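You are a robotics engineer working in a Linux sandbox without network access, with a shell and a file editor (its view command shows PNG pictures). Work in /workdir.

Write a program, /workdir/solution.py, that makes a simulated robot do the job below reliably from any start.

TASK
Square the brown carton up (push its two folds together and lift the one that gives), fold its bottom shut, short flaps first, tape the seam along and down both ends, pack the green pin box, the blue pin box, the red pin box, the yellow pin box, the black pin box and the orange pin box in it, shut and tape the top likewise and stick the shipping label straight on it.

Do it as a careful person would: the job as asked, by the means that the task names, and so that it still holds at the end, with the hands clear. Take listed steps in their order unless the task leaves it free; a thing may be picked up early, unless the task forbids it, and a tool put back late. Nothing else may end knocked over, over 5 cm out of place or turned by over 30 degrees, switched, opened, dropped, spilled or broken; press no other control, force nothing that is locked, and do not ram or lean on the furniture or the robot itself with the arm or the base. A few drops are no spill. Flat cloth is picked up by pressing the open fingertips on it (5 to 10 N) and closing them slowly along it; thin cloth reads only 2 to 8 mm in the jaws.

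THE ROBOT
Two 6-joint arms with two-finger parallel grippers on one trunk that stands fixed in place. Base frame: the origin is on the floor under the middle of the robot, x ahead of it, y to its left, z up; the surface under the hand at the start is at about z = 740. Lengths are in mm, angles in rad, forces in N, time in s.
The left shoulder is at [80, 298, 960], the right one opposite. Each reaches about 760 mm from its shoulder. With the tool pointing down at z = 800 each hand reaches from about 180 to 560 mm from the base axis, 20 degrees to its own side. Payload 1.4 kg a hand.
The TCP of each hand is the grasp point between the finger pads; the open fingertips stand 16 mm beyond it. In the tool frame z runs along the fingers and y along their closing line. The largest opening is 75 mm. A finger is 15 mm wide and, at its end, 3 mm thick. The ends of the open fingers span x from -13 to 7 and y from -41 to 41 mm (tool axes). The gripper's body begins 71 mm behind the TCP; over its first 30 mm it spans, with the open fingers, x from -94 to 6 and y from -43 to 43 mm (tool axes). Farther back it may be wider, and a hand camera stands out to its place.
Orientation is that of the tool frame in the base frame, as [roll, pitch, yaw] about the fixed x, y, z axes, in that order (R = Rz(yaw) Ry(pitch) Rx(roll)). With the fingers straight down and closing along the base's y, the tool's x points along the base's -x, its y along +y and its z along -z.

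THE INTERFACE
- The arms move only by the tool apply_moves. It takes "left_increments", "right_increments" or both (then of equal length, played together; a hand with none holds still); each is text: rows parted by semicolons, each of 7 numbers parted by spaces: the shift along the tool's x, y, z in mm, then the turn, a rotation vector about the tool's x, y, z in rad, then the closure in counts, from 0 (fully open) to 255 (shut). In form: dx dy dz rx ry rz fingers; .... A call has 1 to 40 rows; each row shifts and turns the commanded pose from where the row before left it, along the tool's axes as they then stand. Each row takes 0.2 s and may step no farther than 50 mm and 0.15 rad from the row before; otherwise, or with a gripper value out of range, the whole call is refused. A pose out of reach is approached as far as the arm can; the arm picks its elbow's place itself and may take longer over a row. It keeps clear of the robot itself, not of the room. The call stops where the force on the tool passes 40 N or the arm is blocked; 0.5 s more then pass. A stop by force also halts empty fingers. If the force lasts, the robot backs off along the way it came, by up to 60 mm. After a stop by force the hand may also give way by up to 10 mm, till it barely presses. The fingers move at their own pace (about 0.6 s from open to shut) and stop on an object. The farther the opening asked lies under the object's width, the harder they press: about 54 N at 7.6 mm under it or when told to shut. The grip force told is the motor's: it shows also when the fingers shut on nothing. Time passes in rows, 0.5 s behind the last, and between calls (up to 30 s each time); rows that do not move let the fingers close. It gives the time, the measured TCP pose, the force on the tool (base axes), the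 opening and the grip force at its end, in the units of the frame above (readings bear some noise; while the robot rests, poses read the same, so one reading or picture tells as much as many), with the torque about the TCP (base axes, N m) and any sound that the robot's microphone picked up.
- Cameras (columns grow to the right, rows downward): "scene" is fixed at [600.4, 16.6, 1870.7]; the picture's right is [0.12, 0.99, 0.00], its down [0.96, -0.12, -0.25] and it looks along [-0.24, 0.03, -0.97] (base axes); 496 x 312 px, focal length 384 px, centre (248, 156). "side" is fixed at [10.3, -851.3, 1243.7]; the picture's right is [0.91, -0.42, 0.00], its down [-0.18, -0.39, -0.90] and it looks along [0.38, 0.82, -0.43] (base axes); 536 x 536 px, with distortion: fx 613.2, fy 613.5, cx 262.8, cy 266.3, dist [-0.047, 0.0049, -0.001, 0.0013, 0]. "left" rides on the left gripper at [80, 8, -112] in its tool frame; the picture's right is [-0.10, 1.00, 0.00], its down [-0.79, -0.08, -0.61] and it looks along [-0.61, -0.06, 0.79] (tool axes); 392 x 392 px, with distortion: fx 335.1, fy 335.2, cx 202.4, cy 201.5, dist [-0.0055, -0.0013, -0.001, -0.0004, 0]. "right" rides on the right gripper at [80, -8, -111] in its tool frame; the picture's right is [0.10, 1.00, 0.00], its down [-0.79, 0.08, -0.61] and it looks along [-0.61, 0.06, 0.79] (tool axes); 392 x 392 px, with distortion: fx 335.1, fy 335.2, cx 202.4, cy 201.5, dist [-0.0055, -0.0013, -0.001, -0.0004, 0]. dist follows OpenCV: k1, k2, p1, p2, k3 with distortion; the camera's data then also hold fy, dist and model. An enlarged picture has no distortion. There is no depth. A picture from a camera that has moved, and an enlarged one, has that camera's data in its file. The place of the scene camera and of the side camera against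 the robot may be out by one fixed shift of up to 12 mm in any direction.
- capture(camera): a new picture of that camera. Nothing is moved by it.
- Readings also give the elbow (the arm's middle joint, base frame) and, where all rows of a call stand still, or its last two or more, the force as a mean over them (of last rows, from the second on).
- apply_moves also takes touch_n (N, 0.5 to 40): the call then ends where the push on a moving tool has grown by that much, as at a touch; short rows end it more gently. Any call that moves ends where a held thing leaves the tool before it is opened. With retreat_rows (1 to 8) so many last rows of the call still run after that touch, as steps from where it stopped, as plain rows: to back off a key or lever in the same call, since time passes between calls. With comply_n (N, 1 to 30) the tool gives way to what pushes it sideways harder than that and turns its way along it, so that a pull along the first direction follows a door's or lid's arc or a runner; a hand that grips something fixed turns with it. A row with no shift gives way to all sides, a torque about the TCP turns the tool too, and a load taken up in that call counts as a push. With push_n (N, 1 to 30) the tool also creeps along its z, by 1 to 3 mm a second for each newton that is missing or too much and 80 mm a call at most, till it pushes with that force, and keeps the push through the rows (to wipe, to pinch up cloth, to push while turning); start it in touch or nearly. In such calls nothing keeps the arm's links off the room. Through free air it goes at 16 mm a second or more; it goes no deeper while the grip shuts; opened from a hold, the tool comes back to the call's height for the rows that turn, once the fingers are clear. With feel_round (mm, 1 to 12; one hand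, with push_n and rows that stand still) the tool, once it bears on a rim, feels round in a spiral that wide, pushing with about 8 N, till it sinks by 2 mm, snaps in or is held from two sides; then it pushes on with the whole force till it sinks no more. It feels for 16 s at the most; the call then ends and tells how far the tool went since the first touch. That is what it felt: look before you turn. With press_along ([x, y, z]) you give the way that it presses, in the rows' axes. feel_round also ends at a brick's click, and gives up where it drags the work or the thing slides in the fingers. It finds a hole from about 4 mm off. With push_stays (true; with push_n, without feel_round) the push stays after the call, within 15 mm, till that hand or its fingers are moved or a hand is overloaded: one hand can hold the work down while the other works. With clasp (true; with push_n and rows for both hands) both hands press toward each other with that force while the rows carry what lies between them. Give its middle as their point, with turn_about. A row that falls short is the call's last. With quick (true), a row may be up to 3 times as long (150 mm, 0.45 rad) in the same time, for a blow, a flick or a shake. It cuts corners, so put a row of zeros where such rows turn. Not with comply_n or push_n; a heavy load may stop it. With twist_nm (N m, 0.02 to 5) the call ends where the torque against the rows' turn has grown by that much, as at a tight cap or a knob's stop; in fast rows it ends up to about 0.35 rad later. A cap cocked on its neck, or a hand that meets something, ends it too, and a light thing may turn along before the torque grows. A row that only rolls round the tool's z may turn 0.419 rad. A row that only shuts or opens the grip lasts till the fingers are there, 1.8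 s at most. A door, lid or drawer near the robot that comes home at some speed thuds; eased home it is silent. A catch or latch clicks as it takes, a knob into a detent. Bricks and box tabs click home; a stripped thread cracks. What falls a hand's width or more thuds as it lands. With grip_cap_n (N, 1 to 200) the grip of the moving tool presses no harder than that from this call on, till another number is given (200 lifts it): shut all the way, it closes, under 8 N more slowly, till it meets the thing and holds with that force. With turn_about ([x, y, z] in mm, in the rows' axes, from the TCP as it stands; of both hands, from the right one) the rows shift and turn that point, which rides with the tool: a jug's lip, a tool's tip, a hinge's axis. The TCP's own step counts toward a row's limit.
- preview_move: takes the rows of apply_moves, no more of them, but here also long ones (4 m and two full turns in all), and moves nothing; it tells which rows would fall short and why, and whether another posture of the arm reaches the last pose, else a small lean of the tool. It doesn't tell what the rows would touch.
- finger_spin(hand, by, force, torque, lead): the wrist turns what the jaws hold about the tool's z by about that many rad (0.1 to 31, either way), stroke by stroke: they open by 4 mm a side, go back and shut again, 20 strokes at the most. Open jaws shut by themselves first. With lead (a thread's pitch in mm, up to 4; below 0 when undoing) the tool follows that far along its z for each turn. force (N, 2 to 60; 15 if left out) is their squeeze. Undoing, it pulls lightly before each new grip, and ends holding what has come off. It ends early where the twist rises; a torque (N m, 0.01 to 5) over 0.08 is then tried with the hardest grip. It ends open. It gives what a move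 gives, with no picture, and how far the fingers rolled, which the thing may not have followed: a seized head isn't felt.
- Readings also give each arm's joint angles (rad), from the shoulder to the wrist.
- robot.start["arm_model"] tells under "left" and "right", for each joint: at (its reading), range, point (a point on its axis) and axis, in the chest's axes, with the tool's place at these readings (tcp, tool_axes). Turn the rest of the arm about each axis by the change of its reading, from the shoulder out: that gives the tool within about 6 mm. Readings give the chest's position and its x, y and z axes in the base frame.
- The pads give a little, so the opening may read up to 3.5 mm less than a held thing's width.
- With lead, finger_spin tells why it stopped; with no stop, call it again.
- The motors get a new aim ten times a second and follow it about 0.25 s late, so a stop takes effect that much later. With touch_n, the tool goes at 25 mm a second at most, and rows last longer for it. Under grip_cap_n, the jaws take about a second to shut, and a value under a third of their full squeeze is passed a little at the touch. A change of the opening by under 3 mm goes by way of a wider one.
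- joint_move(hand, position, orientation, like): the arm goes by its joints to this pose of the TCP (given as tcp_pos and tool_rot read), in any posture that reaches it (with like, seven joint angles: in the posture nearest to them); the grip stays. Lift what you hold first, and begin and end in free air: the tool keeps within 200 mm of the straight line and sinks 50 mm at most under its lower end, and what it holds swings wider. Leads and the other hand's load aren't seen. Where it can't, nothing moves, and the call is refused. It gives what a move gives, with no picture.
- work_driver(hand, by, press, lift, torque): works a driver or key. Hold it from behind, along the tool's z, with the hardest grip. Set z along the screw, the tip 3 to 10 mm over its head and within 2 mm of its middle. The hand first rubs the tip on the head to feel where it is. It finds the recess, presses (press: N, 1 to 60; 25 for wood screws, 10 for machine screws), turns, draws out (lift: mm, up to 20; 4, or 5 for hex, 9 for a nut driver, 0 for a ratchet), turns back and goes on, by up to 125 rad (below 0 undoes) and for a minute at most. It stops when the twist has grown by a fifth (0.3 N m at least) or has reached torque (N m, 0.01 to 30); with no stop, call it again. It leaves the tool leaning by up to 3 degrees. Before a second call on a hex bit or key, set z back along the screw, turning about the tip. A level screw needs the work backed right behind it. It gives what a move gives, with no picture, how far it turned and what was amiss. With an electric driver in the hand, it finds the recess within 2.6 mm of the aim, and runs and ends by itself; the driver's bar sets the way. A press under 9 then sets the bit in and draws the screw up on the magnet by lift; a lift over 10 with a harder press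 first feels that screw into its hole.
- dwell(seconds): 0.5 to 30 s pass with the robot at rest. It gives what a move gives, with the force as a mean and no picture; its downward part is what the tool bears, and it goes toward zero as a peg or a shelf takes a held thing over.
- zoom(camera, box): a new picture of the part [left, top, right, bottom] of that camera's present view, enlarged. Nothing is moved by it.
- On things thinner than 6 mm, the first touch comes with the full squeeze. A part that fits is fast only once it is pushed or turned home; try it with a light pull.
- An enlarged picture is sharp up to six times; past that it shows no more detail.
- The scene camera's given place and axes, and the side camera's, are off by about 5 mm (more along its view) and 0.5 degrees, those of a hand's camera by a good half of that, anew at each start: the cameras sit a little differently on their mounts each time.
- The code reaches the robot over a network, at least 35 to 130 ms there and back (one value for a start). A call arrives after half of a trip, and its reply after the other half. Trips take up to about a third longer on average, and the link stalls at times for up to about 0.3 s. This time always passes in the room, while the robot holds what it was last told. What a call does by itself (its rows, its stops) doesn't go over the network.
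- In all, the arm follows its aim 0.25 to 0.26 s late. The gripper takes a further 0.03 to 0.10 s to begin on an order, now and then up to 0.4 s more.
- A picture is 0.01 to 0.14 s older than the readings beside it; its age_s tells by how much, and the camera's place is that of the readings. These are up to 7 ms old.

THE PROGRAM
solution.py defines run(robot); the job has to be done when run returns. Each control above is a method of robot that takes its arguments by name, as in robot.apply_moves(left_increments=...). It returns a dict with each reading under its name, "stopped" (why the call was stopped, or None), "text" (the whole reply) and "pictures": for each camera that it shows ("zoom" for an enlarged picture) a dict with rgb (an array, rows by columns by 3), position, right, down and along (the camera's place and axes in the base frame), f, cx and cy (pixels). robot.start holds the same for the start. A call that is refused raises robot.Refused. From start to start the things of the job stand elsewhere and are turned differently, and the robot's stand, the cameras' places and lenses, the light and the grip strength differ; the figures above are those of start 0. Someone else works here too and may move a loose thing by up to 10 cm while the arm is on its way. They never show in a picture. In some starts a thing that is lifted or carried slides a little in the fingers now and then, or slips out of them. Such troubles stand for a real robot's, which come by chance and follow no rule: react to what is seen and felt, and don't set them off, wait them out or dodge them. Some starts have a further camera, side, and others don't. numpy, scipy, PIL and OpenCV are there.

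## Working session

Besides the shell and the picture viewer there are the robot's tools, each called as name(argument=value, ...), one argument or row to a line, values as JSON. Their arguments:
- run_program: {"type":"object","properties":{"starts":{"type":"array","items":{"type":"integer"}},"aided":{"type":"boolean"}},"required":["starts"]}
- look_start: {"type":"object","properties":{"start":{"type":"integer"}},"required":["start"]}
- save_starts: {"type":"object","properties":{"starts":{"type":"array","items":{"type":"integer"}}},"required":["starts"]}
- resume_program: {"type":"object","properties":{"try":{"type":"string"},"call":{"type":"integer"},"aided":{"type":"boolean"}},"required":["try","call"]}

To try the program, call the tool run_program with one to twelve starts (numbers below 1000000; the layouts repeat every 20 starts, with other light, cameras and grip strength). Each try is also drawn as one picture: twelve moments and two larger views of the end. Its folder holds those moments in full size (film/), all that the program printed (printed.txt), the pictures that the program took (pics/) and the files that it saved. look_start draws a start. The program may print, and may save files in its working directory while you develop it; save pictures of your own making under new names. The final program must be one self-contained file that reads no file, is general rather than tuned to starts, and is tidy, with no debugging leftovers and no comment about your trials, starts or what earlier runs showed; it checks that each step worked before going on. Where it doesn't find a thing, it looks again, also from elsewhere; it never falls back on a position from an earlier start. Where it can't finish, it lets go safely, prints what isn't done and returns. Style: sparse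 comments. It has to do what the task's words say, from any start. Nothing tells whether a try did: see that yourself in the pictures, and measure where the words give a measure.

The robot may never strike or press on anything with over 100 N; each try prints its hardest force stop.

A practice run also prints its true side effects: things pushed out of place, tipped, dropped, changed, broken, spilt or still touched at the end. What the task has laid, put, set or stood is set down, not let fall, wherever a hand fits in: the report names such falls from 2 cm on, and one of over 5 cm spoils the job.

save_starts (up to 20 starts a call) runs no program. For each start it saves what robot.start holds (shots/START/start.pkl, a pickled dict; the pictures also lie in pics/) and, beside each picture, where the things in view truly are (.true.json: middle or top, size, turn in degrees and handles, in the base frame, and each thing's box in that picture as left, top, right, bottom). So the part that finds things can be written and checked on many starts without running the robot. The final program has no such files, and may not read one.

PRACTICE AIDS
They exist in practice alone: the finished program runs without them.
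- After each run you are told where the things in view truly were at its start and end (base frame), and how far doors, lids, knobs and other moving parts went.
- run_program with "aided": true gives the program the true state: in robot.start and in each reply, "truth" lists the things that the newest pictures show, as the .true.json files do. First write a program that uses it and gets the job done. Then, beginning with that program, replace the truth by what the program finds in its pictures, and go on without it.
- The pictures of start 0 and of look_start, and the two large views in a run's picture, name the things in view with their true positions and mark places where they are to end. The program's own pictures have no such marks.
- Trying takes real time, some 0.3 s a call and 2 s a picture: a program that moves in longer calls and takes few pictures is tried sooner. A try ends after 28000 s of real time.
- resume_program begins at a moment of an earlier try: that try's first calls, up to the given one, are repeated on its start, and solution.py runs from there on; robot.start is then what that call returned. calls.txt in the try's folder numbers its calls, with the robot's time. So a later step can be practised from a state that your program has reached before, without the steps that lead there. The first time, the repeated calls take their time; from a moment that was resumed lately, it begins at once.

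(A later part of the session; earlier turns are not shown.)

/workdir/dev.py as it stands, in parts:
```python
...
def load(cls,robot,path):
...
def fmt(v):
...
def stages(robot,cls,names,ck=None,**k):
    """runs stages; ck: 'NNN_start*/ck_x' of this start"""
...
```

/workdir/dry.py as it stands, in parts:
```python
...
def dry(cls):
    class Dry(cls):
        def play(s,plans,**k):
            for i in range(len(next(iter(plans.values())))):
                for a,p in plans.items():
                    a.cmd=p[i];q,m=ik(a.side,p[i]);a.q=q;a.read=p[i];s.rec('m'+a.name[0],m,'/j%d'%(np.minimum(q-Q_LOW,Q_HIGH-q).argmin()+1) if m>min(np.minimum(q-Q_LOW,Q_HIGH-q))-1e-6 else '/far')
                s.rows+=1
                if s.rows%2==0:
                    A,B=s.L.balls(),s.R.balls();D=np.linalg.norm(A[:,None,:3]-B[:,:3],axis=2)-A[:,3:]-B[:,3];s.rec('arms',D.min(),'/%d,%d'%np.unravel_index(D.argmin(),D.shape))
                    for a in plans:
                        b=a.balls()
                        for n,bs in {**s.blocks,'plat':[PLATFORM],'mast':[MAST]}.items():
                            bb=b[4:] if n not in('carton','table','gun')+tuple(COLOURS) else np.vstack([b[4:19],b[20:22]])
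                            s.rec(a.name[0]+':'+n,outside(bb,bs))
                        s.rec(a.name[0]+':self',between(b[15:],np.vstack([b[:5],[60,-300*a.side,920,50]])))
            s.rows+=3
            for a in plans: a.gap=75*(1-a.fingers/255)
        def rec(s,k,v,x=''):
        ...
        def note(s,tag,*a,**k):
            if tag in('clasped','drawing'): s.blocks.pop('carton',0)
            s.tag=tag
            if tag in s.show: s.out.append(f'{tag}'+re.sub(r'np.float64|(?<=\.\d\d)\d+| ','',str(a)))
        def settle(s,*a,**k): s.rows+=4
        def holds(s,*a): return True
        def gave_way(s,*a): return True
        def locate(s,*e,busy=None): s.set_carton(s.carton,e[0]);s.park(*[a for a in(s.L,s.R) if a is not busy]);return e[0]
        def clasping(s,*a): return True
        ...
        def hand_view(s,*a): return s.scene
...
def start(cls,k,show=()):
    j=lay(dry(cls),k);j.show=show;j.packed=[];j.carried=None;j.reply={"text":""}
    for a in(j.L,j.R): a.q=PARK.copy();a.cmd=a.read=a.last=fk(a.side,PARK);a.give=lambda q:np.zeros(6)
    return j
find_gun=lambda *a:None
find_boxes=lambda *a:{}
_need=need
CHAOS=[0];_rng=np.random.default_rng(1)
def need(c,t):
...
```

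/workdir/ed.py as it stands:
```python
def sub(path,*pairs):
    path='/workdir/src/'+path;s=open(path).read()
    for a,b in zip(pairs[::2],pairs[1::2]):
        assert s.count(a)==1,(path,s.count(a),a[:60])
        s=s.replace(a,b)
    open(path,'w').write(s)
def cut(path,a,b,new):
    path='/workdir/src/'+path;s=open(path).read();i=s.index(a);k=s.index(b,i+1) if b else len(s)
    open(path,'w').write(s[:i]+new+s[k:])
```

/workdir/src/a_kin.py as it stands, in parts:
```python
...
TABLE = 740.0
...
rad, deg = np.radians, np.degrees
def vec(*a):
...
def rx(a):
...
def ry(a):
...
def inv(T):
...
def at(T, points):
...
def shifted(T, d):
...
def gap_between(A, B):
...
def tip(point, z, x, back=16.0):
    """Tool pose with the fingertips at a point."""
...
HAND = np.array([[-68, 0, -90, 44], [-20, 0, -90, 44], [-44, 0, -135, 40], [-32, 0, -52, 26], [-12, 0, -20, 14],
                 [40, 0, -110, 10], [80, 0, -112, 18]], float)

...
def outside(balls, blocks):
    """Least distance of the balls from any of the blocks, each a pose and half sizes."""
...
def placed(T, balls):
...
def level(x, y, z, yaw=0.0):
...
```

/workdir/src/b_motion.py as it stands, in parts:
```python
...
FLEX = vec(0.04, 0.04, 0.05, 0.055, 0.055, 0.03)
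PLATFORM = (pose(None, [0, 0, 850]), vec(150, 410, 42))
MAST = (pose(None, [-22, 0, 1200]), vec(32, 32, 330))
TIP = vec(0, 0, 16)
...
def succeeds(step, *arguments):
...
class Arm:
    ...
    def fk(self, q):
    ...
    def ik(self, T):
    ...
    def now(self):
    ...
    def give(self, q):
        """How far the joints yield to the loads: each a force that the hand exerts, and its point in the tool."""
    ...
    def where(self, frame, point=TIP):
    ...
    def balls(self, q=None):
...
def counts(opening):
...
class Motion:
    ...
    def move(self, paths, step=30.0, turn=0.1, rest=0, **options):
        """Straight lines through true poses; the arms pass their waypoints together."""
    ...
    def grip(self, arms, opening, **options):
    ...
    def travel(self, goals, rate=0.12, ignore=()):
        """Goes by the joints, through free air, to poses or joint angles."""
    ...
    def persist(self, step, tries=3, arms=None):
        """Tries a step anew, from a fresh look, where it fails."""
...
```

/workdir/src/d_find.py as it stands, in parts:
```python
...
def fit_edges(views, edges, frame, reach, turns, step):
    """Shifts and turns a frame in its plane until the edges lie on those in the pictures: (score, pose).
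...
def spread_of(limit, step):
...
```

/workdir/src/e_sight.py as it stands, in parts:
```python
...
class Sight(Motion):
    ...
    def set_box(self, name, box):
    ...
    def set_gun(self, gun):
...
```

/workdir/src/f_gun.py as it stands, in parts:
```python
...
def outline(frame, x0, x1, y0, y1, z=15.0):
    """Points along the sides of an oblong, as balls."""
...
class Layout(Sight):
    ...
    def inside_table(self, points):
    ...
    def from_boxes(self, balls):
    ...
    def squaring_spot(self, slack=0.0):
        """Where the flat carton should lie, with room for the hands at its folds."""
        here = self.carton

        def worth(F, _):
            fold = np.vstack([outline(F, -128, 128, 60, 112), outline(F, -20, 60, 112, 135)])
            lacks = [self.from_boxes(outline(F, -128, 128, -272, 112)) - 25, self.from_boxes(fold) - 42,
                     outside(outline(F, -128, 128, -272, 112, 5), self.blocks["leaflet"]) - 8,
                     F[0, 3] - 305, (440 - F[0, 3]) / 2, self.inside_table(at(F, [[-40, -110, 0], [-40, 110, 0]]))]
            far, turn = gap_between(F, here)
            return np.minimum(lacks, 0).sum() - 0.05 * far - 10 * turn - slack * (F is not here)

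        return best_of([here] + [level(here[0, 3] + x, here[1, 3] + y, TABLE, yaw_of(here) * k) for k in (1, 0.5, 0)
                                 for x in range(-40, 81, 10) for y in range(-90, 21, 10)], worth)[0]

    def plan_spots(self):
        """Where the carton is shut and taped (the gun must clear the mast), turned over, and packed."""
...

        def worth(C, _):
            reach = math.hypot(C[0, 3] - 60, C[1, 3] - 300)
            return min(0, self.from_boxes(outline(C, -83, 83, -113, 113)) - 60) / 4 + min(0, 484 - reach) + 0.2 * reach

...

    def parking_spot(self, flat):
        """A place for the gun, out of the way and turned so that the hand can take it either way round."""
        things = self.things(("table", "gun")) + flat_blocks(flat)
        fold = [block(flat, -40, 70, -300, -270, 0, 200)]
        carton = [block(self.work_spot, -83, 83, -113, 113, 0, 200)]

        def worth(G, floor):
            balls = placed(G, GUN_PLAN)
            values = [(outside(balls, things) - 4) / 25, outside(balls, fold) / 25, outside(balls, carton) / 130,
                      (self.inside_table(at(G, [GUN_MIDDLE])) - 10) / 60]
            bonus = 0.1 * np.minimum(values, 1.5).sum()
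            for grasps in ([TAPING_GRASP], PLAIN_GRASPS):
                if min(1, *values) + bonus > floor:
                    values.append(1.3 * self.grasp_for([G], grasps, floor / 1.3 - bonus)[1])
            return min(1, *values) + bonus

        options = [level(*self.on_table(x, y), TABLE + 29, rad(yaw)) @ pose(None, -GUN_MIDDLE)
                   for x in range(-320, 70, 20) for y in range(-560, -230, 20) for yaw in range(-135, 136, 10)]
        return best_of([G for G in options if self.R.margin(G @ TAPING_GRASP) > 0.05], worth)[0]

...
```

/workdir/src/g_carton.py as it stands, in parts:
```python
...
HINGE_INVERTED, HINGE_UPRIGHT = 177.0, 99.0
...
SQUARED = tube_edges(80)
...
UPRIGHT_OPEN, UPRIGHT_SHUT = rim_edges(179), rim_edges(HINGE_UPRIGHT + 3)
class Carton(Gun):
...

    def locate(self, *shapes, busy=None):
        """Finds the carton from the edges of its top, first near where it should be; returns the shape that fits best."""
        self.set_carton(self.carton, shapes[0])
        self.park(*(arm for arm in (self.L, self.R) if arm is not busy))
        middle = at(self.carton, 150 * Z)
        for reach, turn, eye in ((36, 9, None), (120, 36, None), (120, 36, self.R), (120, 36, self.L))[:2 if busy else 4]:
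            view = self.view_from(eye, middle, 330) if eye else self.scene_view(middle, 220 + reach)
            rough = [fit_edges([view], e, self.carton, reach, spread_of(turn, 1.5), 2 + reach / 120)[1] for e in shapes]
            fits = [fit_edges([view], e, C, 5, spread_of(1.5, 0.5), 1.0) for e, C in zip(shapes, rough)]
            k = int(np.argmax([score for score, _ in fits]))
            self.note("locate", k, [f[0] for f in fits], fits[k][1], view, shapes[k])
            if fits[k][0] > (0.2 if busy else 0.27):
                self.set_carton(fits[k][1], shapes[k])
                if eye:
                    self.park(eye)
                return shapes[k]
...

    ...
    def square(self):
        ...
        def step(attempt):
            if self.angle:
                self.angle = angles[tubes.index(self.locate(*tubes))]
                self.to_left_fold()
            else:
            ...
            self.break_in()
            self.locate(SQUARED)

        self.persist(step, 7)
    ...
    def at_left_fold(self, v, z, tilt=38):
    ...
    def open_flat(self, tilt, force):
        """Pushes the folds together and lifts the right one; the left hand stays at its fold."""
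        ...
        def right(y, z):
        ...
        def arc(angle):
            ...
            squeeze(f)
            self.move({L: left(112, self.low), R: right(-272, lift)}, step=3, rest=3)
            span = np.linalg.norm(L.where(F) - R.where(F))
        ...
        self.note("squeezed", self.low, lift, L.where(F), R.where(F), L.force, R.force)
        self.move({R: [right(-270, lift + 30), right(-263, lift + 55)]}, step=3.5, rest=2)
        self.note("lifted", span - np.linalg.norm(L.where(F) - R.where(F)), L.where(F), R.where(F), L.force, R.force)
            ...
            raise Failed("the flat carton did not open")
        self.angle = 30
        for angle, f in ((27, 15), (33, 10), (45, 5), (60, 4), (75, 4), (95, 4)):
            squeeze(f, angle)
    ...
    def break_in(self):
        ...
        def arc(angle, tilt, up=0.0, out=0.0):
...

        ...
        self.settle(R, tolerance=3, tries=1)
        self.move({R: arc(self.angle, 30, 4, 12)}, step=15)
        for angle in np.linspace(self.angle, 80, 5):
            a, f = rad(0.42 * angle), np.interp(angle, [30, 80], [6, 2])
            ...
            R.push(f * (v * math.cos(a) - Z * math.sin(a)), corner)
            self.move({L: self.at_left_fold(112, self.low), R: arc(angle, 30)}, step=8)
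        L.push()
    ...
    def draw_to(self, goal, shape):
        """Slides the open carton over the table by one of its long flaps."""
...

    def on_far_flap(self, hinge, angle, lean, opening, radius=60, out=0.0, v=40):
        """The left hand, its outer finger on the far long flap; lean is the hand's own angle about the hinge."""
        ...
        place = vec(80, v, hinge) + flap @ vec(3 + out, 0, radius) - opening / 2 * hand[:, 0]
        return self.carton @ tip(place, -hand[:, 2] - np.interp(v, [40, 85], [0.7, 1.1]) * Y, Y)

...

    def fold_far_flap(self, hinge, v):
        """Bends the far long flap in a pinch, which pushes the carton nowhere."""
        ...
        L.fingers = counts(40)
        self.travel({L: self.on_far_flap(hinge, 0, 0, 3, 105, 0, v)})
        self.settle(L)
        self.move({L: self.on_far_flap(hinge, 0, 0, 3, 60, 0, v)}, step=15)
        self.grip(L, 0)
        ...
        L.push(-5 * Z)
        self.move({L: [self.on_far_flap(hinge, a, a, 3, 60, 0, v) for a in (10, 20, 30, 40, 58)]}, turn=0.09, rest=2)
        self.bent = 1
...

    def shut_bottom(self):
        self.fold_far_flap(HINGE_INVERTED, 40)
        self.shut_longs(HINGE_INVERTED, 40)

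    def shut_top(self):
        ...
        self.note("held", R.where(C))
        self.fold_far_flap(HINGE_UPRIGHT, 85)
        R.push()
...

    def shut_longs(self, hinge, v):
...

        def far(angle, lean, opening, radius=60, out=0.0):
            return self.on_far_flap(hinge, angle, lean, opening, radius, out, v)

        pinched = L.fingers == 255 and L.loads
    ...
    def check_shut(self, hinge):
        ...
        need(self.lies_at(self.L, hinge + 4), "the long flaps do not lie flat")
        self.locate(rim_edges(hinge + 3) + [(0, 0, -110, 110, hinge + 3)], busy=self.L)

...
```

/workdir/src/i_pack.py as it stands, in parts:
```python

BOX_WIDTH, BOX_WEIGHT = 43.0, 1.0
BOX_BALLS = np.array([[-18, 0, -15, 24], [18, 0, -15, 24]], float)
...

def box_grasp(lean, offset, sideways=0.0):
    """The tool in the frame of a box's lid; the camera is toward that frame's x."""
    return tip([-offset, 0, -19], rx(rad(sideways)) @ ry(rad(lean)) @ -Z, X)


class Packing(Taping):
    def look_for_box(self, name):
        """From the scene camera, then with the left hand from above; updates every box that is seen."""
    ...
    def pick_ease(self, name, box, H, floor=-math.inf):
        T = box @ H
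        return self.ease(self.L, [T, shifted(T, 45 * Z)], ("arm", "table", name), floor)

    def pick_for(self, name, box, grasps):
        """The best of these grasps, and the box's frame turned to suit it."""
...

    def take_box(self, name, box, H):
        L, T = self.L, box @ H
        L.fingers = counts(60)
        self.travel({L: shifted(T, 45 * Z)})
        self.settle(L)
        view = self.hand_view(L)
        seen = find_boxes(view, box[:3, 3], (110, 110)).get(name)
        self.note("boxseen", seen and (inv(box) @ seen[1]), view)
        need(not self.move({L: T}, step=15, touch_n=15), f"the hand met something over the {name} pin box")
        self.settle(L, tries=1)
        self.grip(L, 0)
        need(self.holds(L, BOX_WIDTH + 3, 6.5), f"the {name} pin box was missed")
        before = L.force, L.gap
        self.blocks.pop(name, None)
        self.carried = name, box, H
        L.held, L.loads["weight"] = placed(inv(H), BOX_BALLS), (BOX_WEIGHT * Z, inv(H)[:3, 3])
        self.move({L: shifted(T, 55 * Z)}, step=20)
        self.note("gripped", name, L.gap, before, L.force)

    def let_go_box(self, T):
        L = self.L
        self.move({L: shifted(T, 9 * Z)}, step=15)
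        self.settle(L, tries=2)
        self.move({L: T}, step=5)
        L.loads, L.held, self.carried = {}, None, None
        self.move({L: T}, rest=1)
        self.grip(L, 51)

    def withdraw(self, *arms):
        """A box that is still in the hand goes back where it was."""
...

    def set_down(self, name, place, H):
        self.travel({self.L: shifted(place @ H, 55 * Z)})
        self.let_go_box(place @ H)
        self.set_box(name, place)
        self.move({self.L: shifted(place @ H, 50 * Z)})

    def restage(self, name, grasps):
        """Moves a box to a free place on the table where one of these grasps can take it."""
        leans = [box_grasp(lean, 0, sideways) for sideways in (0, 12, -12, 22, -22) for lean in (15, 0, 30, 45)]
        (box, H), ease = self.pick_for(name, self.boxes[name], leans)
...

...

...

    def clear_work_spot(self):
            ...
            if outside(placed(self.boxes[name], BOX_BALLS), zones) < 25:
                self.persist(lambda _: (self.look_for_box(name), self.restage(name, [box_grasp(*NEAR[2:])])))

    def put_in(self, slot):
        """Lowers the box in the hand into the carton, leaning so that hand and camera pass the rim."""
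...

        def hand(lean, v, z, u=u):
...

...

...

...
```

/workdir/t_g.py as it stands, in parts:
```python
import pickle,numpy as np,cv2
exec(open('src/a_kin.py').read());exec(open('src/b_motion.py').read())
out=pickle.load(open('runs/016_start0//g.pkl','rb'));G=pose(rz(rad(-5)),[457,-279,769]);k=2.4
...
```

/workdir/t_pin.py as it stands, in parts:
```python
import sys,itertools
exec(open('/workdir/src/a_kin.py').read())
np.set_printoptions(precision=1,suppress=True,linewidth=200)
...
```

```bash
cd /workdir && cp -r src old/src2 && cat > tmp/e.py <<'E'
exec(open('/workdir/ed.py').read())
sub('b_motion.py','vec(150, 410, 42)','vec(155, 410, 42)')
sub('a_kin.py','[40, 0, -110, 10], [80, 0, -112, 18]]','[40, 0, -110, 10], [87, 0, -120, 20]]')
sub('f_gun.py','''                     F[0, 3] - 305, (440 - F[0, 3]) / 2,''','''                     at(F, [[0, -286, 0], [0, 0, 0]])[:, 0].min() - 305, (440 - F[0, 3]) / 2,
                    ''')
cut('f_gun.py','''
        def worth(C, _):
            reach''','''
    def parking_spot''','''        across = math.sqrt(450 ** 2 - (x - 60) ** 2)
        self.packing_spot = level(x, 300 - across, TABLE, math.atan2(x - 60, across))
''')
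sub('g_carton.py','def locate(self, *shapes, busy=None):','def locate(self, *shapes, busy=None, least=0.27):',
 'if fits[k][0] > (0.2 if busy else 0.27):','if fits[k][0] > least:',
 'self.locate(*tubes))','self.locate(*tubes, least=0.18))',
 'self.locate(SQUARED)\n','self.locate(SQUARED, least=0.22)\n',
 'busy=self.L)','busy=self.L, least=0.2)',
 'step=3, rest=3)','step=3, rest=1)',
 'step=3.5, rest=2)','step=3.5, rest=1)',
 'self.angle = 30\n','self.angle = 28\n',
 '''self.move({R: arc(self.angle, 30, 4, 12)}, step=15)
        for angle in np.linspace(self.angle, 80, 5):''','''self.move({R: arc(self.angle, 30, -12, 16)}, step=15)
        for angle, up in zip(np.linspace(self.angle, 80, 5), (-12, -7, -3, 0, 0)):''',
 'R: arc(angle, 30)}, step=8)','R: arc(angle, 30, up)}, step=8)',
 '''def on_far_flap(self, hinge, angle, lean, opening, radius=60, out=0.0, v=40):''','''def on_far_flap(self, hinge, angle, lean, opening, radius, out, v, along=None):''',
 '''        return self.carton @ tip(place, -hand[:, 2] - np.interp(v, [40, 85], [0.7, 1.1]) * Y, Y)''',
 '''        return self.carton @ tip(place, -hand[:, 2] - (along or np.interp(v, [40, 85], [0.7, 0.45])) * Y, Y)''',
 'def fold_far_flap(self, hinge, v):','def fold_far_flap(self, hinge, v, along):',
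 '3, 105, 0, v)','3, 105, 0, v, along)','3, 60, 0, v)}, step=15','3, 60, 0, v, along)}, step=15','3, 60, 0, v) for a','3, 60, 0, v, along) for a',
 'self.fold_far_flap(HINGE_INVERTED, 40)','self.fold_far_flap(HINGE_INVERTED, 40, 0.7)',
 'self.fold_far_flap(HINGE_UPRIGHT, 85)','self.fold_far_flap(HINGE_UPRIGHT, 85, 1.1)')
cut('i_pack.py','BOX_WIDTH, BOX_WEIGHT','''

def box_grasp''','''BOX_WIDTH, BOX_WEIGHT = 43.0, 2.3
BOX_BALLS = np.array([[-18, 0, -15, 24], [18, 0, -15, 24]], float)
# The fingertips' way into the carton (along, height, the hand's lean): gripper and camera only just pass the rim.
ENTRY = [(-5, 213, 20), (5, 125, 5), (6, 80, 0), (-13, 62, 0)]
# A place in the carton: the grasp (lean, the box's middle from the fingers) and the rest of the way.
FAR = (18, -24), [(-27, 47, 8), (-43, 30, 18), (-45, 18, 18)]
NEAR = (0, 26), [(-6, 45, 0), (-3, 17, 0)]
UPPER = (0, 0), [(-6, 48, 0)]
UPPER_FAR = (18, 24), [(-27, 60, 8), (-42, 57, 18), (-43, 48, 18)]
LAYERS = [[[FAR], [NEAR]], [[UPPER, UPPER_FAR]]]
''')
cut('i_pack.py','    def take_box(','    def withdraw(','''    def take_box(self, name, box, H):
        L, label = self.L, self.boxes[name] @ level(0, -6.5, 0)
        L.fingers = counts(60)
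        self.travel({L: shifted(box @ H, 45 * Z)})
        self.settle(L)
        view = self.hand_view(L)
        score, seen = fit_edges([view], BOX_EDGES, label, 14, spread_of(8, 2), 0.8)
        self.note("boxseen", score, inv(label) @ seen, view)
        need(score > 0.4, f"the {name} pin box is not where it was")
        box = seen @ inv(label) @ box
        T = box @ H
        need(not self.move({L: [shifted(T, 28 * Z), T]}, step=15, touch_n=15), f"the hand met something over the {name} pin box")
        self.settle(L, tries=1)
        self.grip(L, 0)
        need(self.holds(L, BOX_WIDTH + 3, 6.5), f"the {name} pin box was missed")
        self.blocks.pop(name, None)
        self.carried = name, box, H
        L.held, L.loads["weight"] = placed(inv(H), BOX_BALLS), (BOX_WEIGHT * Z, inv(H)[:3, 3])
        self.move({L: shifted(T, 55 * Z)}, step=20)
        self.note("gripped", name, L.gap)
        need(self.holds(L, BOX_WIDTH), f"the {name} pin box slipped from the fingers")

    def let_go_box(self):
        L = self.L
        L.loads, L.held, self.carried = {}, None, None
        self.move({L: L.aim}, rest=1)
        self.grip(L, 51)

''')
sub('i_pack.py','''        self.travel({self.L: shifted(place @ H, 55 * Z)})
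        self.let_go_box(place @ H)
        self.set_box(name, place)
        self.move({self.L: shifted(place @ H, 50 * Z)})''','''        L, T = self.L, place @ H
        self.travel({L: shifted(T, 55 * Z)})
        self.move({L: shifted(T, 12 * Z)}, step=15)
        self.settle(L, tries=2)
        self.move({L: T}, step=5)
        self.let_go_box()
        self.set_box(name, place)
        self.move({L: shifted(T, 50 * Z)})''','box_grasp(*NEAR[2:])','box_grasp(*NEAR[0])')
cut('i_pack.py','    def put_in(',None,'''    def put_in(self, across, grasp, stations):
        L = self.L
        way = [self.carton @ tip([across * np.interp(z, [80, 213], [1, 0.5]), v, z],
                                 ry(-across / 600) @ rx(-rad(lean)) @ -Z, Y) for v, z, lean in ENTRY + stations]
        self.travel({L: way[0]})
        self.settle(L)
        try:
            self.move({L: way[1:3]}, step=20)
            self.settle(L, tolerance=2.5, tries=1)
            self.move({L: way[3:]}, step=6, turn=0.05, touch_n=15)
            off = at(inv(self.carton) @ way[-1], TIP) - L.where(self.carton)
            self.note("put", off, L.force)
            need(abs(off).max() < 11, "the pin box does not go into its place")
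            self.let_go_box()
        finally:
            above = [T for T in way if T[2, 3] > L.now[2, 3] + 4]
            succeeds(self.move, {L: above[::-1] or way[:1]}, 20)

    def pack_box(self, name, free):
        options = [(slot, *way) for slot in free for way in slot[1]]
        grasps = [box_grasp(*o[1]) for o in options]
        for again in (False, True):
            self.look_for_box(name)
            (box, H), ease = self.pick_for(name, self.boxes[name], grasps)
            if ease > 0.15 or again:
                break
            self.restage(name, grasps)
        slot, grasp, stations = next(o for o, G in zip(options, grasps) if G is H)
        self.locate(UPRIGHT_OPEN)
        self.take_box(name, box, H)
        self.put_in(slot[0], grasp, stations)
        free.remove(slot)
        self.packed.append(name)

    def pack(self):
        self.draw_to(self.packing_spot, UPRIGHT_OPEN)
        names = iter(COLOURS)
        for layer in LAYERS:
            free = [(across, ways) for ways in layer for across in (30, -30)]
            for _, name in zip(list(free), names):
                self.persist(lambda _: self.pack_box(name, free), 4)
''')
s=open('dry.py').read()
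s=s.replace("a.cmd=p[i];q,m=ik(a.side,p[i]);a.q=q;a.read=p[i];","a.cmd=p[i];q,m=ik(a.side,p[i]);bc=a.balls(q);s.rec(a.name[0]+':cplat',outside(bc[4:],[PLATFORM]));s.rec(a.name[0]+':cmast',outside(bc[4:],[MAST])+8);a.q=q-a.give(q-a.give(q));a.read=fk(a.side,a.q);")
s=s.replace(";a.give=lambda q:np.zeros(6)","").replace(",'plat':[PLATFORM],'mast':[MAST]","").replace("busy=None):","busy=None,least=0):")
s=s.replace("find_boxes=lambda *a:{}","find_boxes=lambda *a:{}\nfit_edges=lambda v,e,f,*a:(1,f)")
open('dry.py','w').write(s)
E
python tmp/e.py && time python t_d.py ptl 0 6 5 9
```

```text
0 [588.7  40.3] <380,-105,740|44.0>
   seal_top 185s cpu1 arms=18@shorts/15,15 r:gun=-6@above
   stick_label 49s cpu0 r:label=-6@clasp
6 [ 487.4 -137.2] <348,-152,740|35.6>
   seal_top 184s cpu1 l:cplat=-1@clasp arms=18@shorts/15,15 r:gun=-6@ended
   stick_label 50s cpu0 r:label=-7@clasp
5 [544.4  31.5] <380,-105,740|44.0>
   seal_top 185s cpu2 arms=18@shorts/15,15 r:gun=-6@above
   stick_label 51s cpu1 r:label=-7@clasp
9 [471.6  79.2] <333,-174,740|32.1>
   move_gun 26s cpu0 r:cplat=1@above r:gun=3@above
   seal_top 186s cpu1 l:cplat=-7@clasp arms=21@clasp/15,21 r:gun=-6@above
   stick_label 49s cpu0 r:feeder=2@clasp r:label=-4@clasp
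   return_gun 26s cpu0 r:cplat=1@above r:gun=3@above
real	0m25.680s
user	0m25.573s
sys	0m0.160s
```

```bash
cd /workdir && python - <<'E'
s=open('dry.py').read()
s=s.replace("        def play(s,plans,**k):\n","        def play(s,plans,**k):\n            f=sys._getframe()\n            while f.f_code.co_name in('play','move','travel','hold','grip','park','roll','succeeds'): f=f.f_back\n            s.tag=f'{f.f_code.co_name}:{f.f_lineno}'\n")
s=s.replace("            s.tag=tag\n","")
open('dry.py','w').write(s)
E
time python t_d.py qbuptl 0 1 2 3 4 6 7 8 9 10 11 12 13 14 15 16 17 18 19 | grep -v "^ *stick_label" | sed 's/r:gun=-[0-9]@[a-z_:0-9]*//; s/arms=18@shut_top:[0-9]*.15,15//' | grep "=" | cut -c1-200
```

```text
   move_gun 20s cpu0 r:gun=3@lay_gun:129
   pack 209s cpu1 l:cplat=-5@take_box:56
   seal_top 190s cpu2 l:cplat=-6@shut_longs:492 arms=21@shut_longs:492/15,21
   return_gun 20s cpu0 r:gun=3@lay_gun:129
   square 66s cpu1 l:red=-3@break_in:196
   seal_bottom 171s cpu1 arms=32@shut_longs:487/14,21
   stand_upright 84s cpu2 l:green=3@carry:253
   seal_top 192s cpu2 l:cplat=-7@shut_longs:492 arms=25@shut_top:462/15,15
   square 71s cpu1 l:black=-2@open_flat:151
   seal_top 184s cpu1 l:cplat=-1@shut_longs:492  
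   pack 201s cpu1 ml=-0.05@take_box:63/far
   square 65s cpu1 l:green=-2@break_in:196
   move_gun 26s cpu0 r:cplat=1@take_gun:110 r:gun=3@lay_gun:129
   square 66s cpu1 l:blue=-1@break_in:196
   seal_bottom 167s cpu1 mr=0.03@lay_gun:122/j4 arms=32@shut_longs:487/14,21 
   seal_top 186s cpu1 l:cplat=-7@shut_longs:492 arms=21@shut_longs:492/15,21 
   return_gun 26s cpu0 r:cplat=1@lay_gun:127 r:gun=3@lay_gun:129
   clear_work_spot 40s cpu0 l:cplat=-0@take_box:56
   square 73s cpu1 r:cplat=-18@open_flat:151
   seal_top 184s cpu1 l:cplat=-1@shut_longs:492  
   move_gun 22s cpu0 r:wall=-14@take_gun:117
   square 66s cpu1 l:red=-0@break_in:196
   seal_top 184s cpu1 arms=25@shut_top:462/15,15
   return_gun 22s cpu0 r:wall=-14@lay_gun:125
   square 67s cpu1 l:red=3@break_in:196
   seal_bottom 166s cpu1 mr=0.05@lay_gun:122/j4 
   square 65s cpu1 l:red=1@break_in:196
   stand_upright 78s cpu2 mr=0.06@carry:261/j4
   move_gun 22s cpu0 r:gun=3@lay_gun:129
   stand_inverted 27s cpu1 mr=0.05@carry:253/j4
   seal_top 184s cpu1 l:cplat=-0@shut_longs:492  
   return_gun 22s cpu0 r:gun=3@lay_gun:129
   pack 232s cpu1 l:cplat=-25@take_box:56
   seal_top 187s cpu1 l:cplat=0@shut_longs:492  
   move_gun 24s cpu0 r:gun=3@lay_gun:129 r:feeder=-3@take_gun:117
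   square 66s cpu1 ml=-0.25@break_in:201/far
   seal_top 189s cpu1 arms=25@shut_top:462/15,15 
   return_gun 24s cpu0 r:feeder=1@lay_gun:123 r:gun=3@take_gun:110
   stand_inverted 28s cpu1 mr=0.01@carry:253/j4 r:table=-2@carry:253
   seal_top 183s cpu1 arms=1@shut_longs:492/15,15 
   square 65s cpu1 l:green=-1@break_in:196
   seal_top 183s cpu2 arms=25@shut_top:462/15,15 
real	3m25.293s
user	3m25.101s
sys	0m0.196s
```

```bash
cd /workdir && sed -n '487p;492p;196p;201p;151p;253p' src/g_carton.py && sed -n '56p;63p' src/i_pack.py
```

```text
            self.move({L: left(112, self.low), R: right(-272, lift)}, step=3, rest=1)
            self.move({L: self.at_left_fold(112, self.low), R: arc(angle, 30, up)}, step=8)
        self.move({L: [self.at_left_fold(130, 20), self.at_left_fold(175, 90), self.at_left_fold(310, 200, 20)]}, step=25)
        self.move(hands(0), step=5, rest=2)
        self.move({R: near(0, -15, -1, 45)}, step=8, rest=2)
            self.move({L: [far(60, 52, 18), far(63, 40, 36), far(70, 25, 36)], R: R.aim}, turn=0.12, step=10, rest=1)
        need(not self.move({L: [shifted(T, 28 * Z), T]}, step=15, touch_n=15), f"the hand met something over the {name} pin box")
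        self.move({L: shifted(T, 55 * Z)}, step=20)
```

```bash
cd /workdir && cat > tmp/e.py <<'E'
exec(open('/workdir/ed.py').read())
sub('g_carton.py','''        def far(angle, lean, opening, radius=60, out=0.0):
            return self.on_far_flap(hinge, angle, lean, opening, radius, out, v)''','''        def far(angle, lean, opening, radius=60, out=0.0):
            return self.on_far_flap(hinge, angle, lean, opening, radius, out, v,
                                    np.interp(lean, [10, 58], [0.45, 1.1]) if v > 60 else 0.7)''',
'''[self.at_left_fold(130, 20), self.at_left_fold(175, 90), self.at_left_fold(310, 200, 20)]''','''[self.at_left_fold(130, 20), self.at_left_fold(175, 90), self.at_left_fold(300, 190, 20)]''')
E
python tmp/e.py; (python t_d.py t 3 9 18 6 > tmp/a.txt &  python t_d.py pv 1 7 15 > tmp/b.txt; wait); cut -c1-420 tmp/a.txt tmp/b.txt
```

```text
3 [545.2  28.6] <380,-105,740|44.0>
   seal_top 177s cpu1 arms=18@shut_top:462/15,15
9 [471.6  79.2] <333,-174,740|32.1>
   move_gun 26s cpu0 r:cplat=1@take_gun:110 r:gun=3@lay_gun:129
   seal_top 181s cpu2 l:cplat=-5@fold_far_flap:428 arms=25@shut_top:462/15,15 r:gun=-6@lay_gun:129
18 [591.2 -87.9] <380,-105,740|44.0>
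   seal_top 182s cpu1 arms=18@shut_top:462/15,15 r:gun=-6@lay_gun:129
6 [ 487.4 -137.2] <348,-152,740|35.6>
   seal_top 182s cpu2 l:cplat=1@fold_far_flap:428 arms=25@shut_top:462/15,15 r:gun=-6@lay_gun:129
1 [583.    5.1] <380,-105,740|44.0>
   pack 214s cpu1 clasp((81.5,0,35),1.0) clasp('restage','green',1.0,(0.9))
7 [535.  -88.7] <380,-105,740|44.0>
   clear_work_spot 17s cpu0 clasp('restage','red',1.0,1.0)
   pack 204s cpu1 ml=-0.05@take_box:63/far clasp((81.5,0,35),1.0)
15 [ 491.4 -119.7] <352,-146,740|36.6>
   clear_work_spot 16s cpu0 clasp('restage','red',1.0,1.0)
   pack 236s cpu2 l:cplat=-25@take_box:56 clasp((81.5,0,35),1.0) clasp('restage','blue',(-1.25),1.0) clasp('restage','black',1.0,1.0)
```

```bash
cd /workdir && cat > t_x.py <<'E'
exec(open('dry.py').read())
for k in range(20):
    j=start(Labelling,k);j.plan_spots();j.blocks.pop('carton',0);out=[]
    for n,b in j.boxes.items():
        base=[box_grasp(*g) for g in(FAR[0],NEAR[0],UPPER[0],UPPER_FAR[0])]
        e=[j.pick_for(n,b,[g])[1] for g in base]
        if min(e[:2])<.15:
            r=j.pick_for(n,b,[box_grasp(l,0,s) for s in(0,12,-12,22,-22) for l in(15,0,30,45)])[1]
            r2=j.pick_for(n,b,[box_grasp(l,o,s) for s in(0,12,-12,22,-22) for l in(15,0,30,45,-15,-30) for o in(0,25,-25)])[1] if r<.5 else 9
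            if r<.5: out.append(f'{n}{fmt(b)} {fmt(e)} re {r:.2f} {r2:.2f}')
    print(k,len(j.boxes),*out)
E
python t_x.py
```

```text
0 6
1 6
2 6 yellow<234,397,770|14.0> (-2.90,-0.01,-1.25,-1.94) re -0.23 1.00
3 6
4 6
5 5
6 6
7 6
8 6
9 6 black<247,305,770|-20.4> (-2.60,0.72,-0.50,-1.14) re 0.30 1.00
10 6 red<261,89,770|179.7> (-1.30,1.00,-0.03,-0.72) re -0.02 1.00
11 6
12 5
13 6
14 6
15 6 green<269,353,770|-0.9> (-2.75,1.00,0.34,-0.35) re 0.38 1.00 blue<214,264,770|-0.3> (-2.93,-1.11,-1.25,-2.84) re -1.25 0.87 yellow<256,175,770|-174.0> (-1.75,1.00,-0.26,-0.95) re 0.00 1.00
16 6
17 6
18 6
19 6
```

```bash
cd /workdir && cat > tmp/e.py <<'E'
exec(open('/workdir/ed.py').read())
sub('i_pack.py','''[box_grasp(lean, 0, sideways) for sideways in (0, 12, -12, 22, -22) for lean in (15, 0, 30, 45)]''',
'''[box_grasp(lean, offset, sideways) for sideways in (0, 12, -12, 22, -22) for offset in (0, 25, -25)
                 for lean in (15, 0, 30, 45, -15)]''','[T, shifted(T, 45 * Z)]','[T, shifted(T, 50 * Z)]','self.move({L: shifted(T, 55 * Z)}, step=20)','self.move({L: shifted(T, 50 * Z)}, step=20)',
'self.travel({L: shifted(T, 55 * Z)})','self.travel({L: shifted(T, 50 * Z)})')
E
python tmp/e.py; cat > t_x.py <<'E'
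exec(open('dry.py').read())
for k in range(20):
    j=start(Labelling,k);j.plan_spots();j.blocks.pop('gun');j.set_gun(level(300,-600,769));F0=j.carton;F=j.carton=j.squaring_spot(6);j.least={};j.rows=0;j.out=[];j.angle=0
    j.open_flat(38,29)
    print(k,fmt(F0),fmt(F),'foot %.0f'%j.leaflet[0,3],*[f'{n}={v[0]:.0f}@{v[1][-3:]}' for n,v in j.least.items() if 'cpl' in n and v[0]<30])
E
python t_x.py
```

```text
0 <434,83,740|5.8> <434,43,740|5.8> foot 589
1 <374,84,740|-0.2> <374,84,740|-0.2> foot 583
2 <334,56,740|4.0> <334,26,740|0.0> foot 475
3 <371,88,740|0.3> <371,48,740|0.3> foot 545
4 <297,-18,740|7.9> <307,-28,740|3.9> foot 471 r:cplat=29@151
5 <370,93,740|0.0> <350,73,740|0.0> foot 544
6 <338,-89,740|-0.3> <338,-89,740|-0.3> foot 487 r:cplat=29@151
7 <379,-47,740|-3.0> <379,-67,740|-3.0> foot 535
8 <432,64,740|6.0> <432,24,740|6.0> foot 595
9 <299,135,740|-0.1> <309,85,740|-0.1> foot 472 r:cplat=26@142
10 <253,-94,740|-0.6> <313,-174,740|-0.6> foot 487 r:cplat=-21@151
11 <397,26,740|-2.0> <397,26,740|-2.0> foot 580
12 <325,133,740|-3.7> <325,93,740|-3.7> foot 540 r:cplat=25@140
13 <358,127,740|9.0> <338,97,740|9.0> foot 520
14 <325,35,740|0.0> <325,35,740|0.0> foot 490
15 <321,-110,740|6.4> <321,-110,740|6.4> foot 491 r:cplat=20@151
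16 <439,57,740|-10.0> <419,57,740|-10.0> foot 580
17 <475,31,740|-0.2> <435,31,740|-0.2> foot 652
18 <326,-3,740|8.0> <346,-53,740|8.0> foot 591
19 <390,115,740|9.0> <400,105,740|9.0> foot 580
```

```bash
cd /workdir && cat > tmp/e.py <<'E'
exec(open('/workdir/ed.py').read())
cut('f_gun.py','''            lacks = [self.from_boxes''','''            far, turn = gap_between(F, here)''','''            right = at(F, -286 * Y)
            lacks = [self.from_boxes(outline(F, -128, 128, -272, 112)) - 25, self.from_boxes(fold) - 42,
                     outside(outline(F, -128, 128, -272, 112, 5), self.blocks["leaflet"]) - 8,
                     F[0, 3] - 305, right[0] - np.interp(right[1], [-450, -300], [345, 305]), (440 - F[0, 3]) / 2,
                     self.inside_table(at(F, [[-40, -110, 0], [-40, 110, 0]]))]
''')
sub('f_gun.py','range(-40, 81, 10)','range(-40, 101, 10)')
E
python tmp/e.py; python t_x.py | grep "cplat"; cat > solution.py <<'E'
exec(open('/workdir/dev.py').read())
ALL=['calibrate','park_gun','clear_work_spot','square','stand_inverted','crease_shorts','seal_bottom','stand_upright','pack','seal_top','ready_label','stick_label','return_gun']
def run(robot):
    if robot.start.get('t',0)>5:
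        stages(robot,Labelling,ALL[9:],'048_start6/ck_pack',pics=('ended','started','laid','over','lying','pressed','freed','wiped','pinched'),truths=('carried','near90','far80'),quiet=('way',),cks=('shut',))
    else:
        stages(robot,Labelling,ALL,pics=('ended','over','lying','pressed','freed','wiped'),truths=('carried','near90','gripped','put','far80'),quiet=('way',),cks=('shut',))
E
python - <<'E'
import pickle
n,d,l,r,t=pickle.load(open('/workdir/runs/048_start6/ck_pack.pkl','rb'));print(n,list(d))
E
```

```text
4 <297,-18,740|7.9> <307,-28,740|3.9> foot 471 r:cplat=29@151
6 <338,-89,740|-0.3> <338,-89,740|-0.3> foot 487 r:cplat=29@151
9 <299,135,740|-0.1> <309,85,740|-0.1> foot 472 r:cplat=26@142
10 <253,-94,740|-0.6> <343,-184,740|-0.0> foot 487 r:cplat=14@151
12 <325,133,740|-3.7> <325,93,740|-3.7> foot 540 r:cplat=25@140
15 <321,-110,740|6.4> <321,-110,740|6.4> foot 491 r:cplat=20@151
478 ['heard', 'blocks', 'scene', 'leaflet', 'gun', 'label', 'carton', 'carried', 'boxes', 'packed', 'cams', 'gun_home', 'work_spot', 'middle_spot', 'packing_spot', 'gun_spot', 'grasp', 'angle', 'low', 'bent', 'top', 'lag']
```

resume_program(
  try="048_start6",
  call=478,
  aided=true,
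)

```text
start 6: the program ran to its end; ended at 1050 s after 170 calls; force stops 0; side effects: pk carton left top is still touched; pk carton front top is still touched; picture: runs/049_start6/film.png
truly, at the start (base frame, mm): brown carton middle [339.0, -93.0, 742.0], turned -90.0 degrees; pin box middle [318.0, 136.0, 755.0], turned 20.0 degrees; brown carton inside top [297.0, -93.0, 823.0], turned -90.0 degrees; pin box middle [225.0, 219.0, 755.0], turned -111.0 degrees; pin box middle [309.0, 316.0, 755.0], turned -179.0 degrees; pin box middle [521.0, 259.0, 755.0], turned 89.0 degrees; pin box middle [466.0, 135.0, 755.0], turned -159.0 degrees; pin box middle [334.0, 217.0, 755.0], turned 4.0 degrees; shipping label middle [307.0, -613.0, 815.0], turned -69.0 degrees; brown carton left bottom flap middle [255.0, -63.0, 748.0], turned to 0.0 degrees (shut 90.0, open 0.0); brown carton front bottom flap middle [251.0, -93.0, 742.0], turned to 0.0 degrees (shut 90.0, open 0.0); brown carton left wall middle [340.0, -63.0, 748.0], turned to 2.0 degrees (shut 90.0, open 0.0); brown carton left top flap middle [424.0, -63.0, 748.0], turned to 0.0 degrees (shut 90.0, open 0.0); brown carton front top flap middle [428.0, -94.0, 742.0], turned to 0.0 degrees (shut 90.0, open 0.0); brown carton back bottom flap middle [250.0, -253.0, 751.0], turned to 0.0 degrees (shut 90.0, open 0.0); brown carton back wall middle [339.0, -253.0, 751.0], turned to 178.0 degrees (shut 90.0, open 0.0)
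truly, at the end (base frame, mm): brown carton middle [418.0, -105.0, 790.0], turned -51.0 degrees; pin box middle [370.0, -125.0, 761.0], turned 129.0 degrees; brown carton inside top [355.0, -156.0, 748.0], turned -51.0 degrees; pin box middle [322.0, -163.0, 761.0], turned 131.0 degrees; pin box middle [423.0, -195.0, 762.0], turned 129.0 degrees; pin box middle [373.0, -228.0, 762.0], turned 128.0 degrees; pin box middle [411.0, -176.0, 792.0], turned 128.0 degrees; pin box middle [363.0, -213.0, 792.0], turned -52.0 degrees; shipping label middle [307.0, -613.0, 815.0], turned -69.0 degrees; brown carton left top flap middle [313.0, -101.0, 834.0], turned to 89.9 degrees (shut 90.0, open 0.0); brown carton left wall middle [286.0, -71.0, 790.0], turned to 87.9 degrees (shut 90.0, open 0.0); brown carton left bottom flap middle [313.0, -102.0, 745.0], turned to 89.7 degrees (shut 90.0, open 0.0); brown carton front top flap middle [387.0, -130.0, 838.0], turned to 90.2 degrees (shut 90.0, open 0.0); brown carton back top flap middle [326.0, -186.0, 838.0], turned to 90.0 degrees (shut 90.0, open 0.0); brown carton back wall middle [294.0, -211.0, 790.0], turned to 92.1 degrees (shut 90.0, open 0.0); brown carton front bottom flap middle [387.0, -130.0, 742.0], turned to 90.0 degrees (shut 90.0, open 0.0)
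truly, parts that move: brown carton left bottom flap turns from 90 (shut) to 0 (open) degrees: 0 at the start, 0 to 171.8 on the way, 89.7 at the end; brown carton front bottom flap turns from 90 (shut) to 0 (open) degrees: 0 at the start, -8.2 to 90.4 on the way, 90 at the end; brown carton left wall turns from 90 (shut) to 0 (open) degrees: 2 at the start, 2 to 98.6 on the way, 87.9 at the end; brown carton left top flap turns from 90 (shut) to 0 (open) degrees: 0 at the start, -1.5 to 91.1 on the way, 89.9 at the end; brown carton front top flap turns from 90 (shut) to 0 (open) degrees: 0 at the start, -3.1 to 90.3 on the way, 90.2 at the end; brown carton back bottom flap turns from 90 (shut) to 0 (open) degrees: 0 at the start, -1.1 to 90.4 on the way, 90 at the end; brown carton back wall turns from 90 (shut) to 0 (open) degrees: 178 at the start, 45 to 178 on the way, 92.1 at the end; brown carton right bottom flap turns from 90 (shut) to 0 (open) degrees: -0 at the start, -0 to 171.5 on the way, 89.7 at the end
```

```bash
cd /workdir && d=$(ls -d runs/* | tail -n 1) && echo $d && grep -v "roll" $d/log.txt | cut -c1-200 | head -n 70
```

```text
runs/049_start6
783s #480 locate 0 (0.47) <338,-73,740|41.8> from <338,-73,740|40.1> C[398, -21, 790] yaw-49 tilt90 gun[509, -586, 769] yaw-95 tilt0
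783s #480 clasp (81.50,0,35) 1.00 
792s #485 drawing 2.40 
803s #492 locate 0 (0.43) <356,-150,740|37.5> from <348,-152,740|35.7> C[421, -100, 790] yaw-53 tilt90 gun[509, -586, 769] yaw-95 tilt0
816s #498 shorts [29.2 50.9 106.3] [-30.8 -48.9 98.9] 
820s #502 across [29.1 49.9 106.5] [-33.3 -10.6 96.1] 
821s #503 held [-34.1 -10.5 96.1] 
826s #507 pinch 2.40 
830s #508 far55 
831s #509 clasp (40,0.70,90) 0.76 
844s #514 far80 [-3.7 79.3 105.4] C[419, -105, 790] yaw-51 tilt90
846s #515 far90 [23.4 80.0 104.1] 
855s #520 near90 [22.3 80.3 103.7] [-27.0 -12.6 103.5] C[419, -105, 790] yaw-51 tilt90
CHECKPOINT shut522 call 522 t 858.1
858s #522 shut [-1.6 81.2 103.6] 
861s #524 locate 0 (0.31) <352,-156,740|38.3> from <356,-150,740|37.5> C[419, -105, 790] yaw-51 tilt90
873s #529 above 0.93 (1.79,0.02) 
901s #546 wall 
912s #556 started C[418, -105, 790] yaw-51 tilt90 gun[400, -219, 1000] yaw-50 tilt90
913s #557 clasp (20,0.80,0.40,0) 1.00 
932s #567 laid C[418, -105, 790] yaw-51 tilt90 gun[246, -25, 982] yaw-51 tilt90
   SOUND 577 ['heard: rip, snap, rip']
943s #577 down 
   SOUND 578 ['heard: snap']
950s #582 ended False C[418, -105, 790] yaw-51 tilt90 gun[281, -71, 1041] yaw-50 tilt90
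950s #584 failed the tape did not come off in one piece C[418, -105, 790] yaw-51 tilt90 gun[281, -71, 1041] yaw-50 tilt90 box[370, -124, 761]t4 box[322, -163, 761]t4 box[423, -195, 762]t0 box[373, -22
984s #600 locate 0 (0.34) <354,-158,740|38.7> from <353,-157,740|38.3> C[418, -105, 790] yaw-51 tilt90 gun[510, -587, 769] yaw-95 tilt0
CHECKPOINT shut604 call 604 t 994.0
994s #604 shut [1.3 103.3 103.0] 
994s #605 locate 0 (0.16) <337,-169,740|38.0> from <354,-158,740|38.7> C[418, -105, 790] yaw-51 tilt90
994s #606 locate 0 (0.17) <337,-168,740|37.8> from <354,-158,740|38.7> C[418, -105, 790] yaw-51 tilt90
994s #608 failed the carton was not found as it should stand C[418, -105, 790] yaw-51 tilt90 box[370, -125, 761]t4 box[322, -163, 761]t4 box[423, -195, 762]t0 box[373, -228, 762]t0 box[411, -176, 792]
1002s #612 locate 0 (0.33) <355,-157,740|38.6> from <354,-158,740|38.7> C[418, -105, 790] yaw-51 tilt90 gun[510, -587, 769] yaw-95 tilt0
CHECKPOINT shut616 call 616 t 1011.9
1012s #616 shut [0.2 106.3 102.4] 
1012s #617 locate 0 (0.17) <345,-179,740|38.3> from <355,-157,740|38.6> C[418, -105, 790] yaw-51 tilt90
1012s #618 locate 0 (0.17) <337,-168,740|37.8> from <355,-157,740|38.6> C[418, -105, 790] yaw-51 tilt90
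1012s #620 failed the carton was not found as it should stand C[418, -105, 790] yaw-51 tilt90 box[370, -125, 761]t4 box[322, -163, 761]t4 box[423, -195, 762]t0 box[373, -228, 762]t0 box[411, -176, 792
1020s #624 locate 0 (0.33) <353,-155,740|38.5> from <355,-157,740|38.6> C[418, -105, 790] yaw-51 tilt90 gun[510, -587, 769] yaw-95 tilt0
CHECKPOINT shut630 call 630 t 1031.5
1032s #630 shut [2.1 114.0 95.1] 
1032s #631 locate 0 (0.18) <343,-176,740|38.5> from <353,-155,740|38.5> C[418, -105, 790] yaw-51 tilt90
1032s #632 locate 0 (0.17) <338,-169,740|38.2> from <353,-155,740|38.5> C[418, -105, 790] yaw-51 tilt90
1032s #634 failed the carton was not found as it should stand C[418, -105, 790] yaw-51 tilt90 box[370, -125, 761]t4 box[322, -163, 761]t4 box[423, -195, 762]t0 box[373, -228, 762]t0 box[411, -176, 792
1039s #638 locate 0 (0.33) <353,-155,740|38.5> from <353,-155,740|38.5> C[418, -105, 790] yaw-51 tilt90 gun[510, -587, 769] yaw-95 tilt0
CHECKPOINT shut642 call 642 t 1049.1
1049s #642 shut [2.8 110.8 98.1] 
1049s #643 locate 0 (0.18) <343,-176,740|38.5> from <353,-155,740|38.5> C[418, -105, 790] yaw-51 tilt90
1049s #644 locate 0 (0.17) <341,-173,740|38.0> from <353,-155,740|38.5> C[418, -105, 790] yaw-51 tilt90
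1049s #646 failed the carton was not found as it should stand C[418, -105, 790] yaw-51 tilt90 box[370, -125, 761]t4 box[322, -163, 761]t4 box[423, -195, 762]t0 box[373, -228, 762]t0 box[411, -176, 792
GAVE UP in seal_top the carton was not found as it should stand
1049s #648 failed end C[418, -105, 790] yaw-51 tilt90 box[370, -125, 761]t4 box[322, -163, 761]t4 box[423, -195, 762]t0 box[373, -228, 762]t0 box[411, -176, 792]t0 box[363, -213, 792]t0
```

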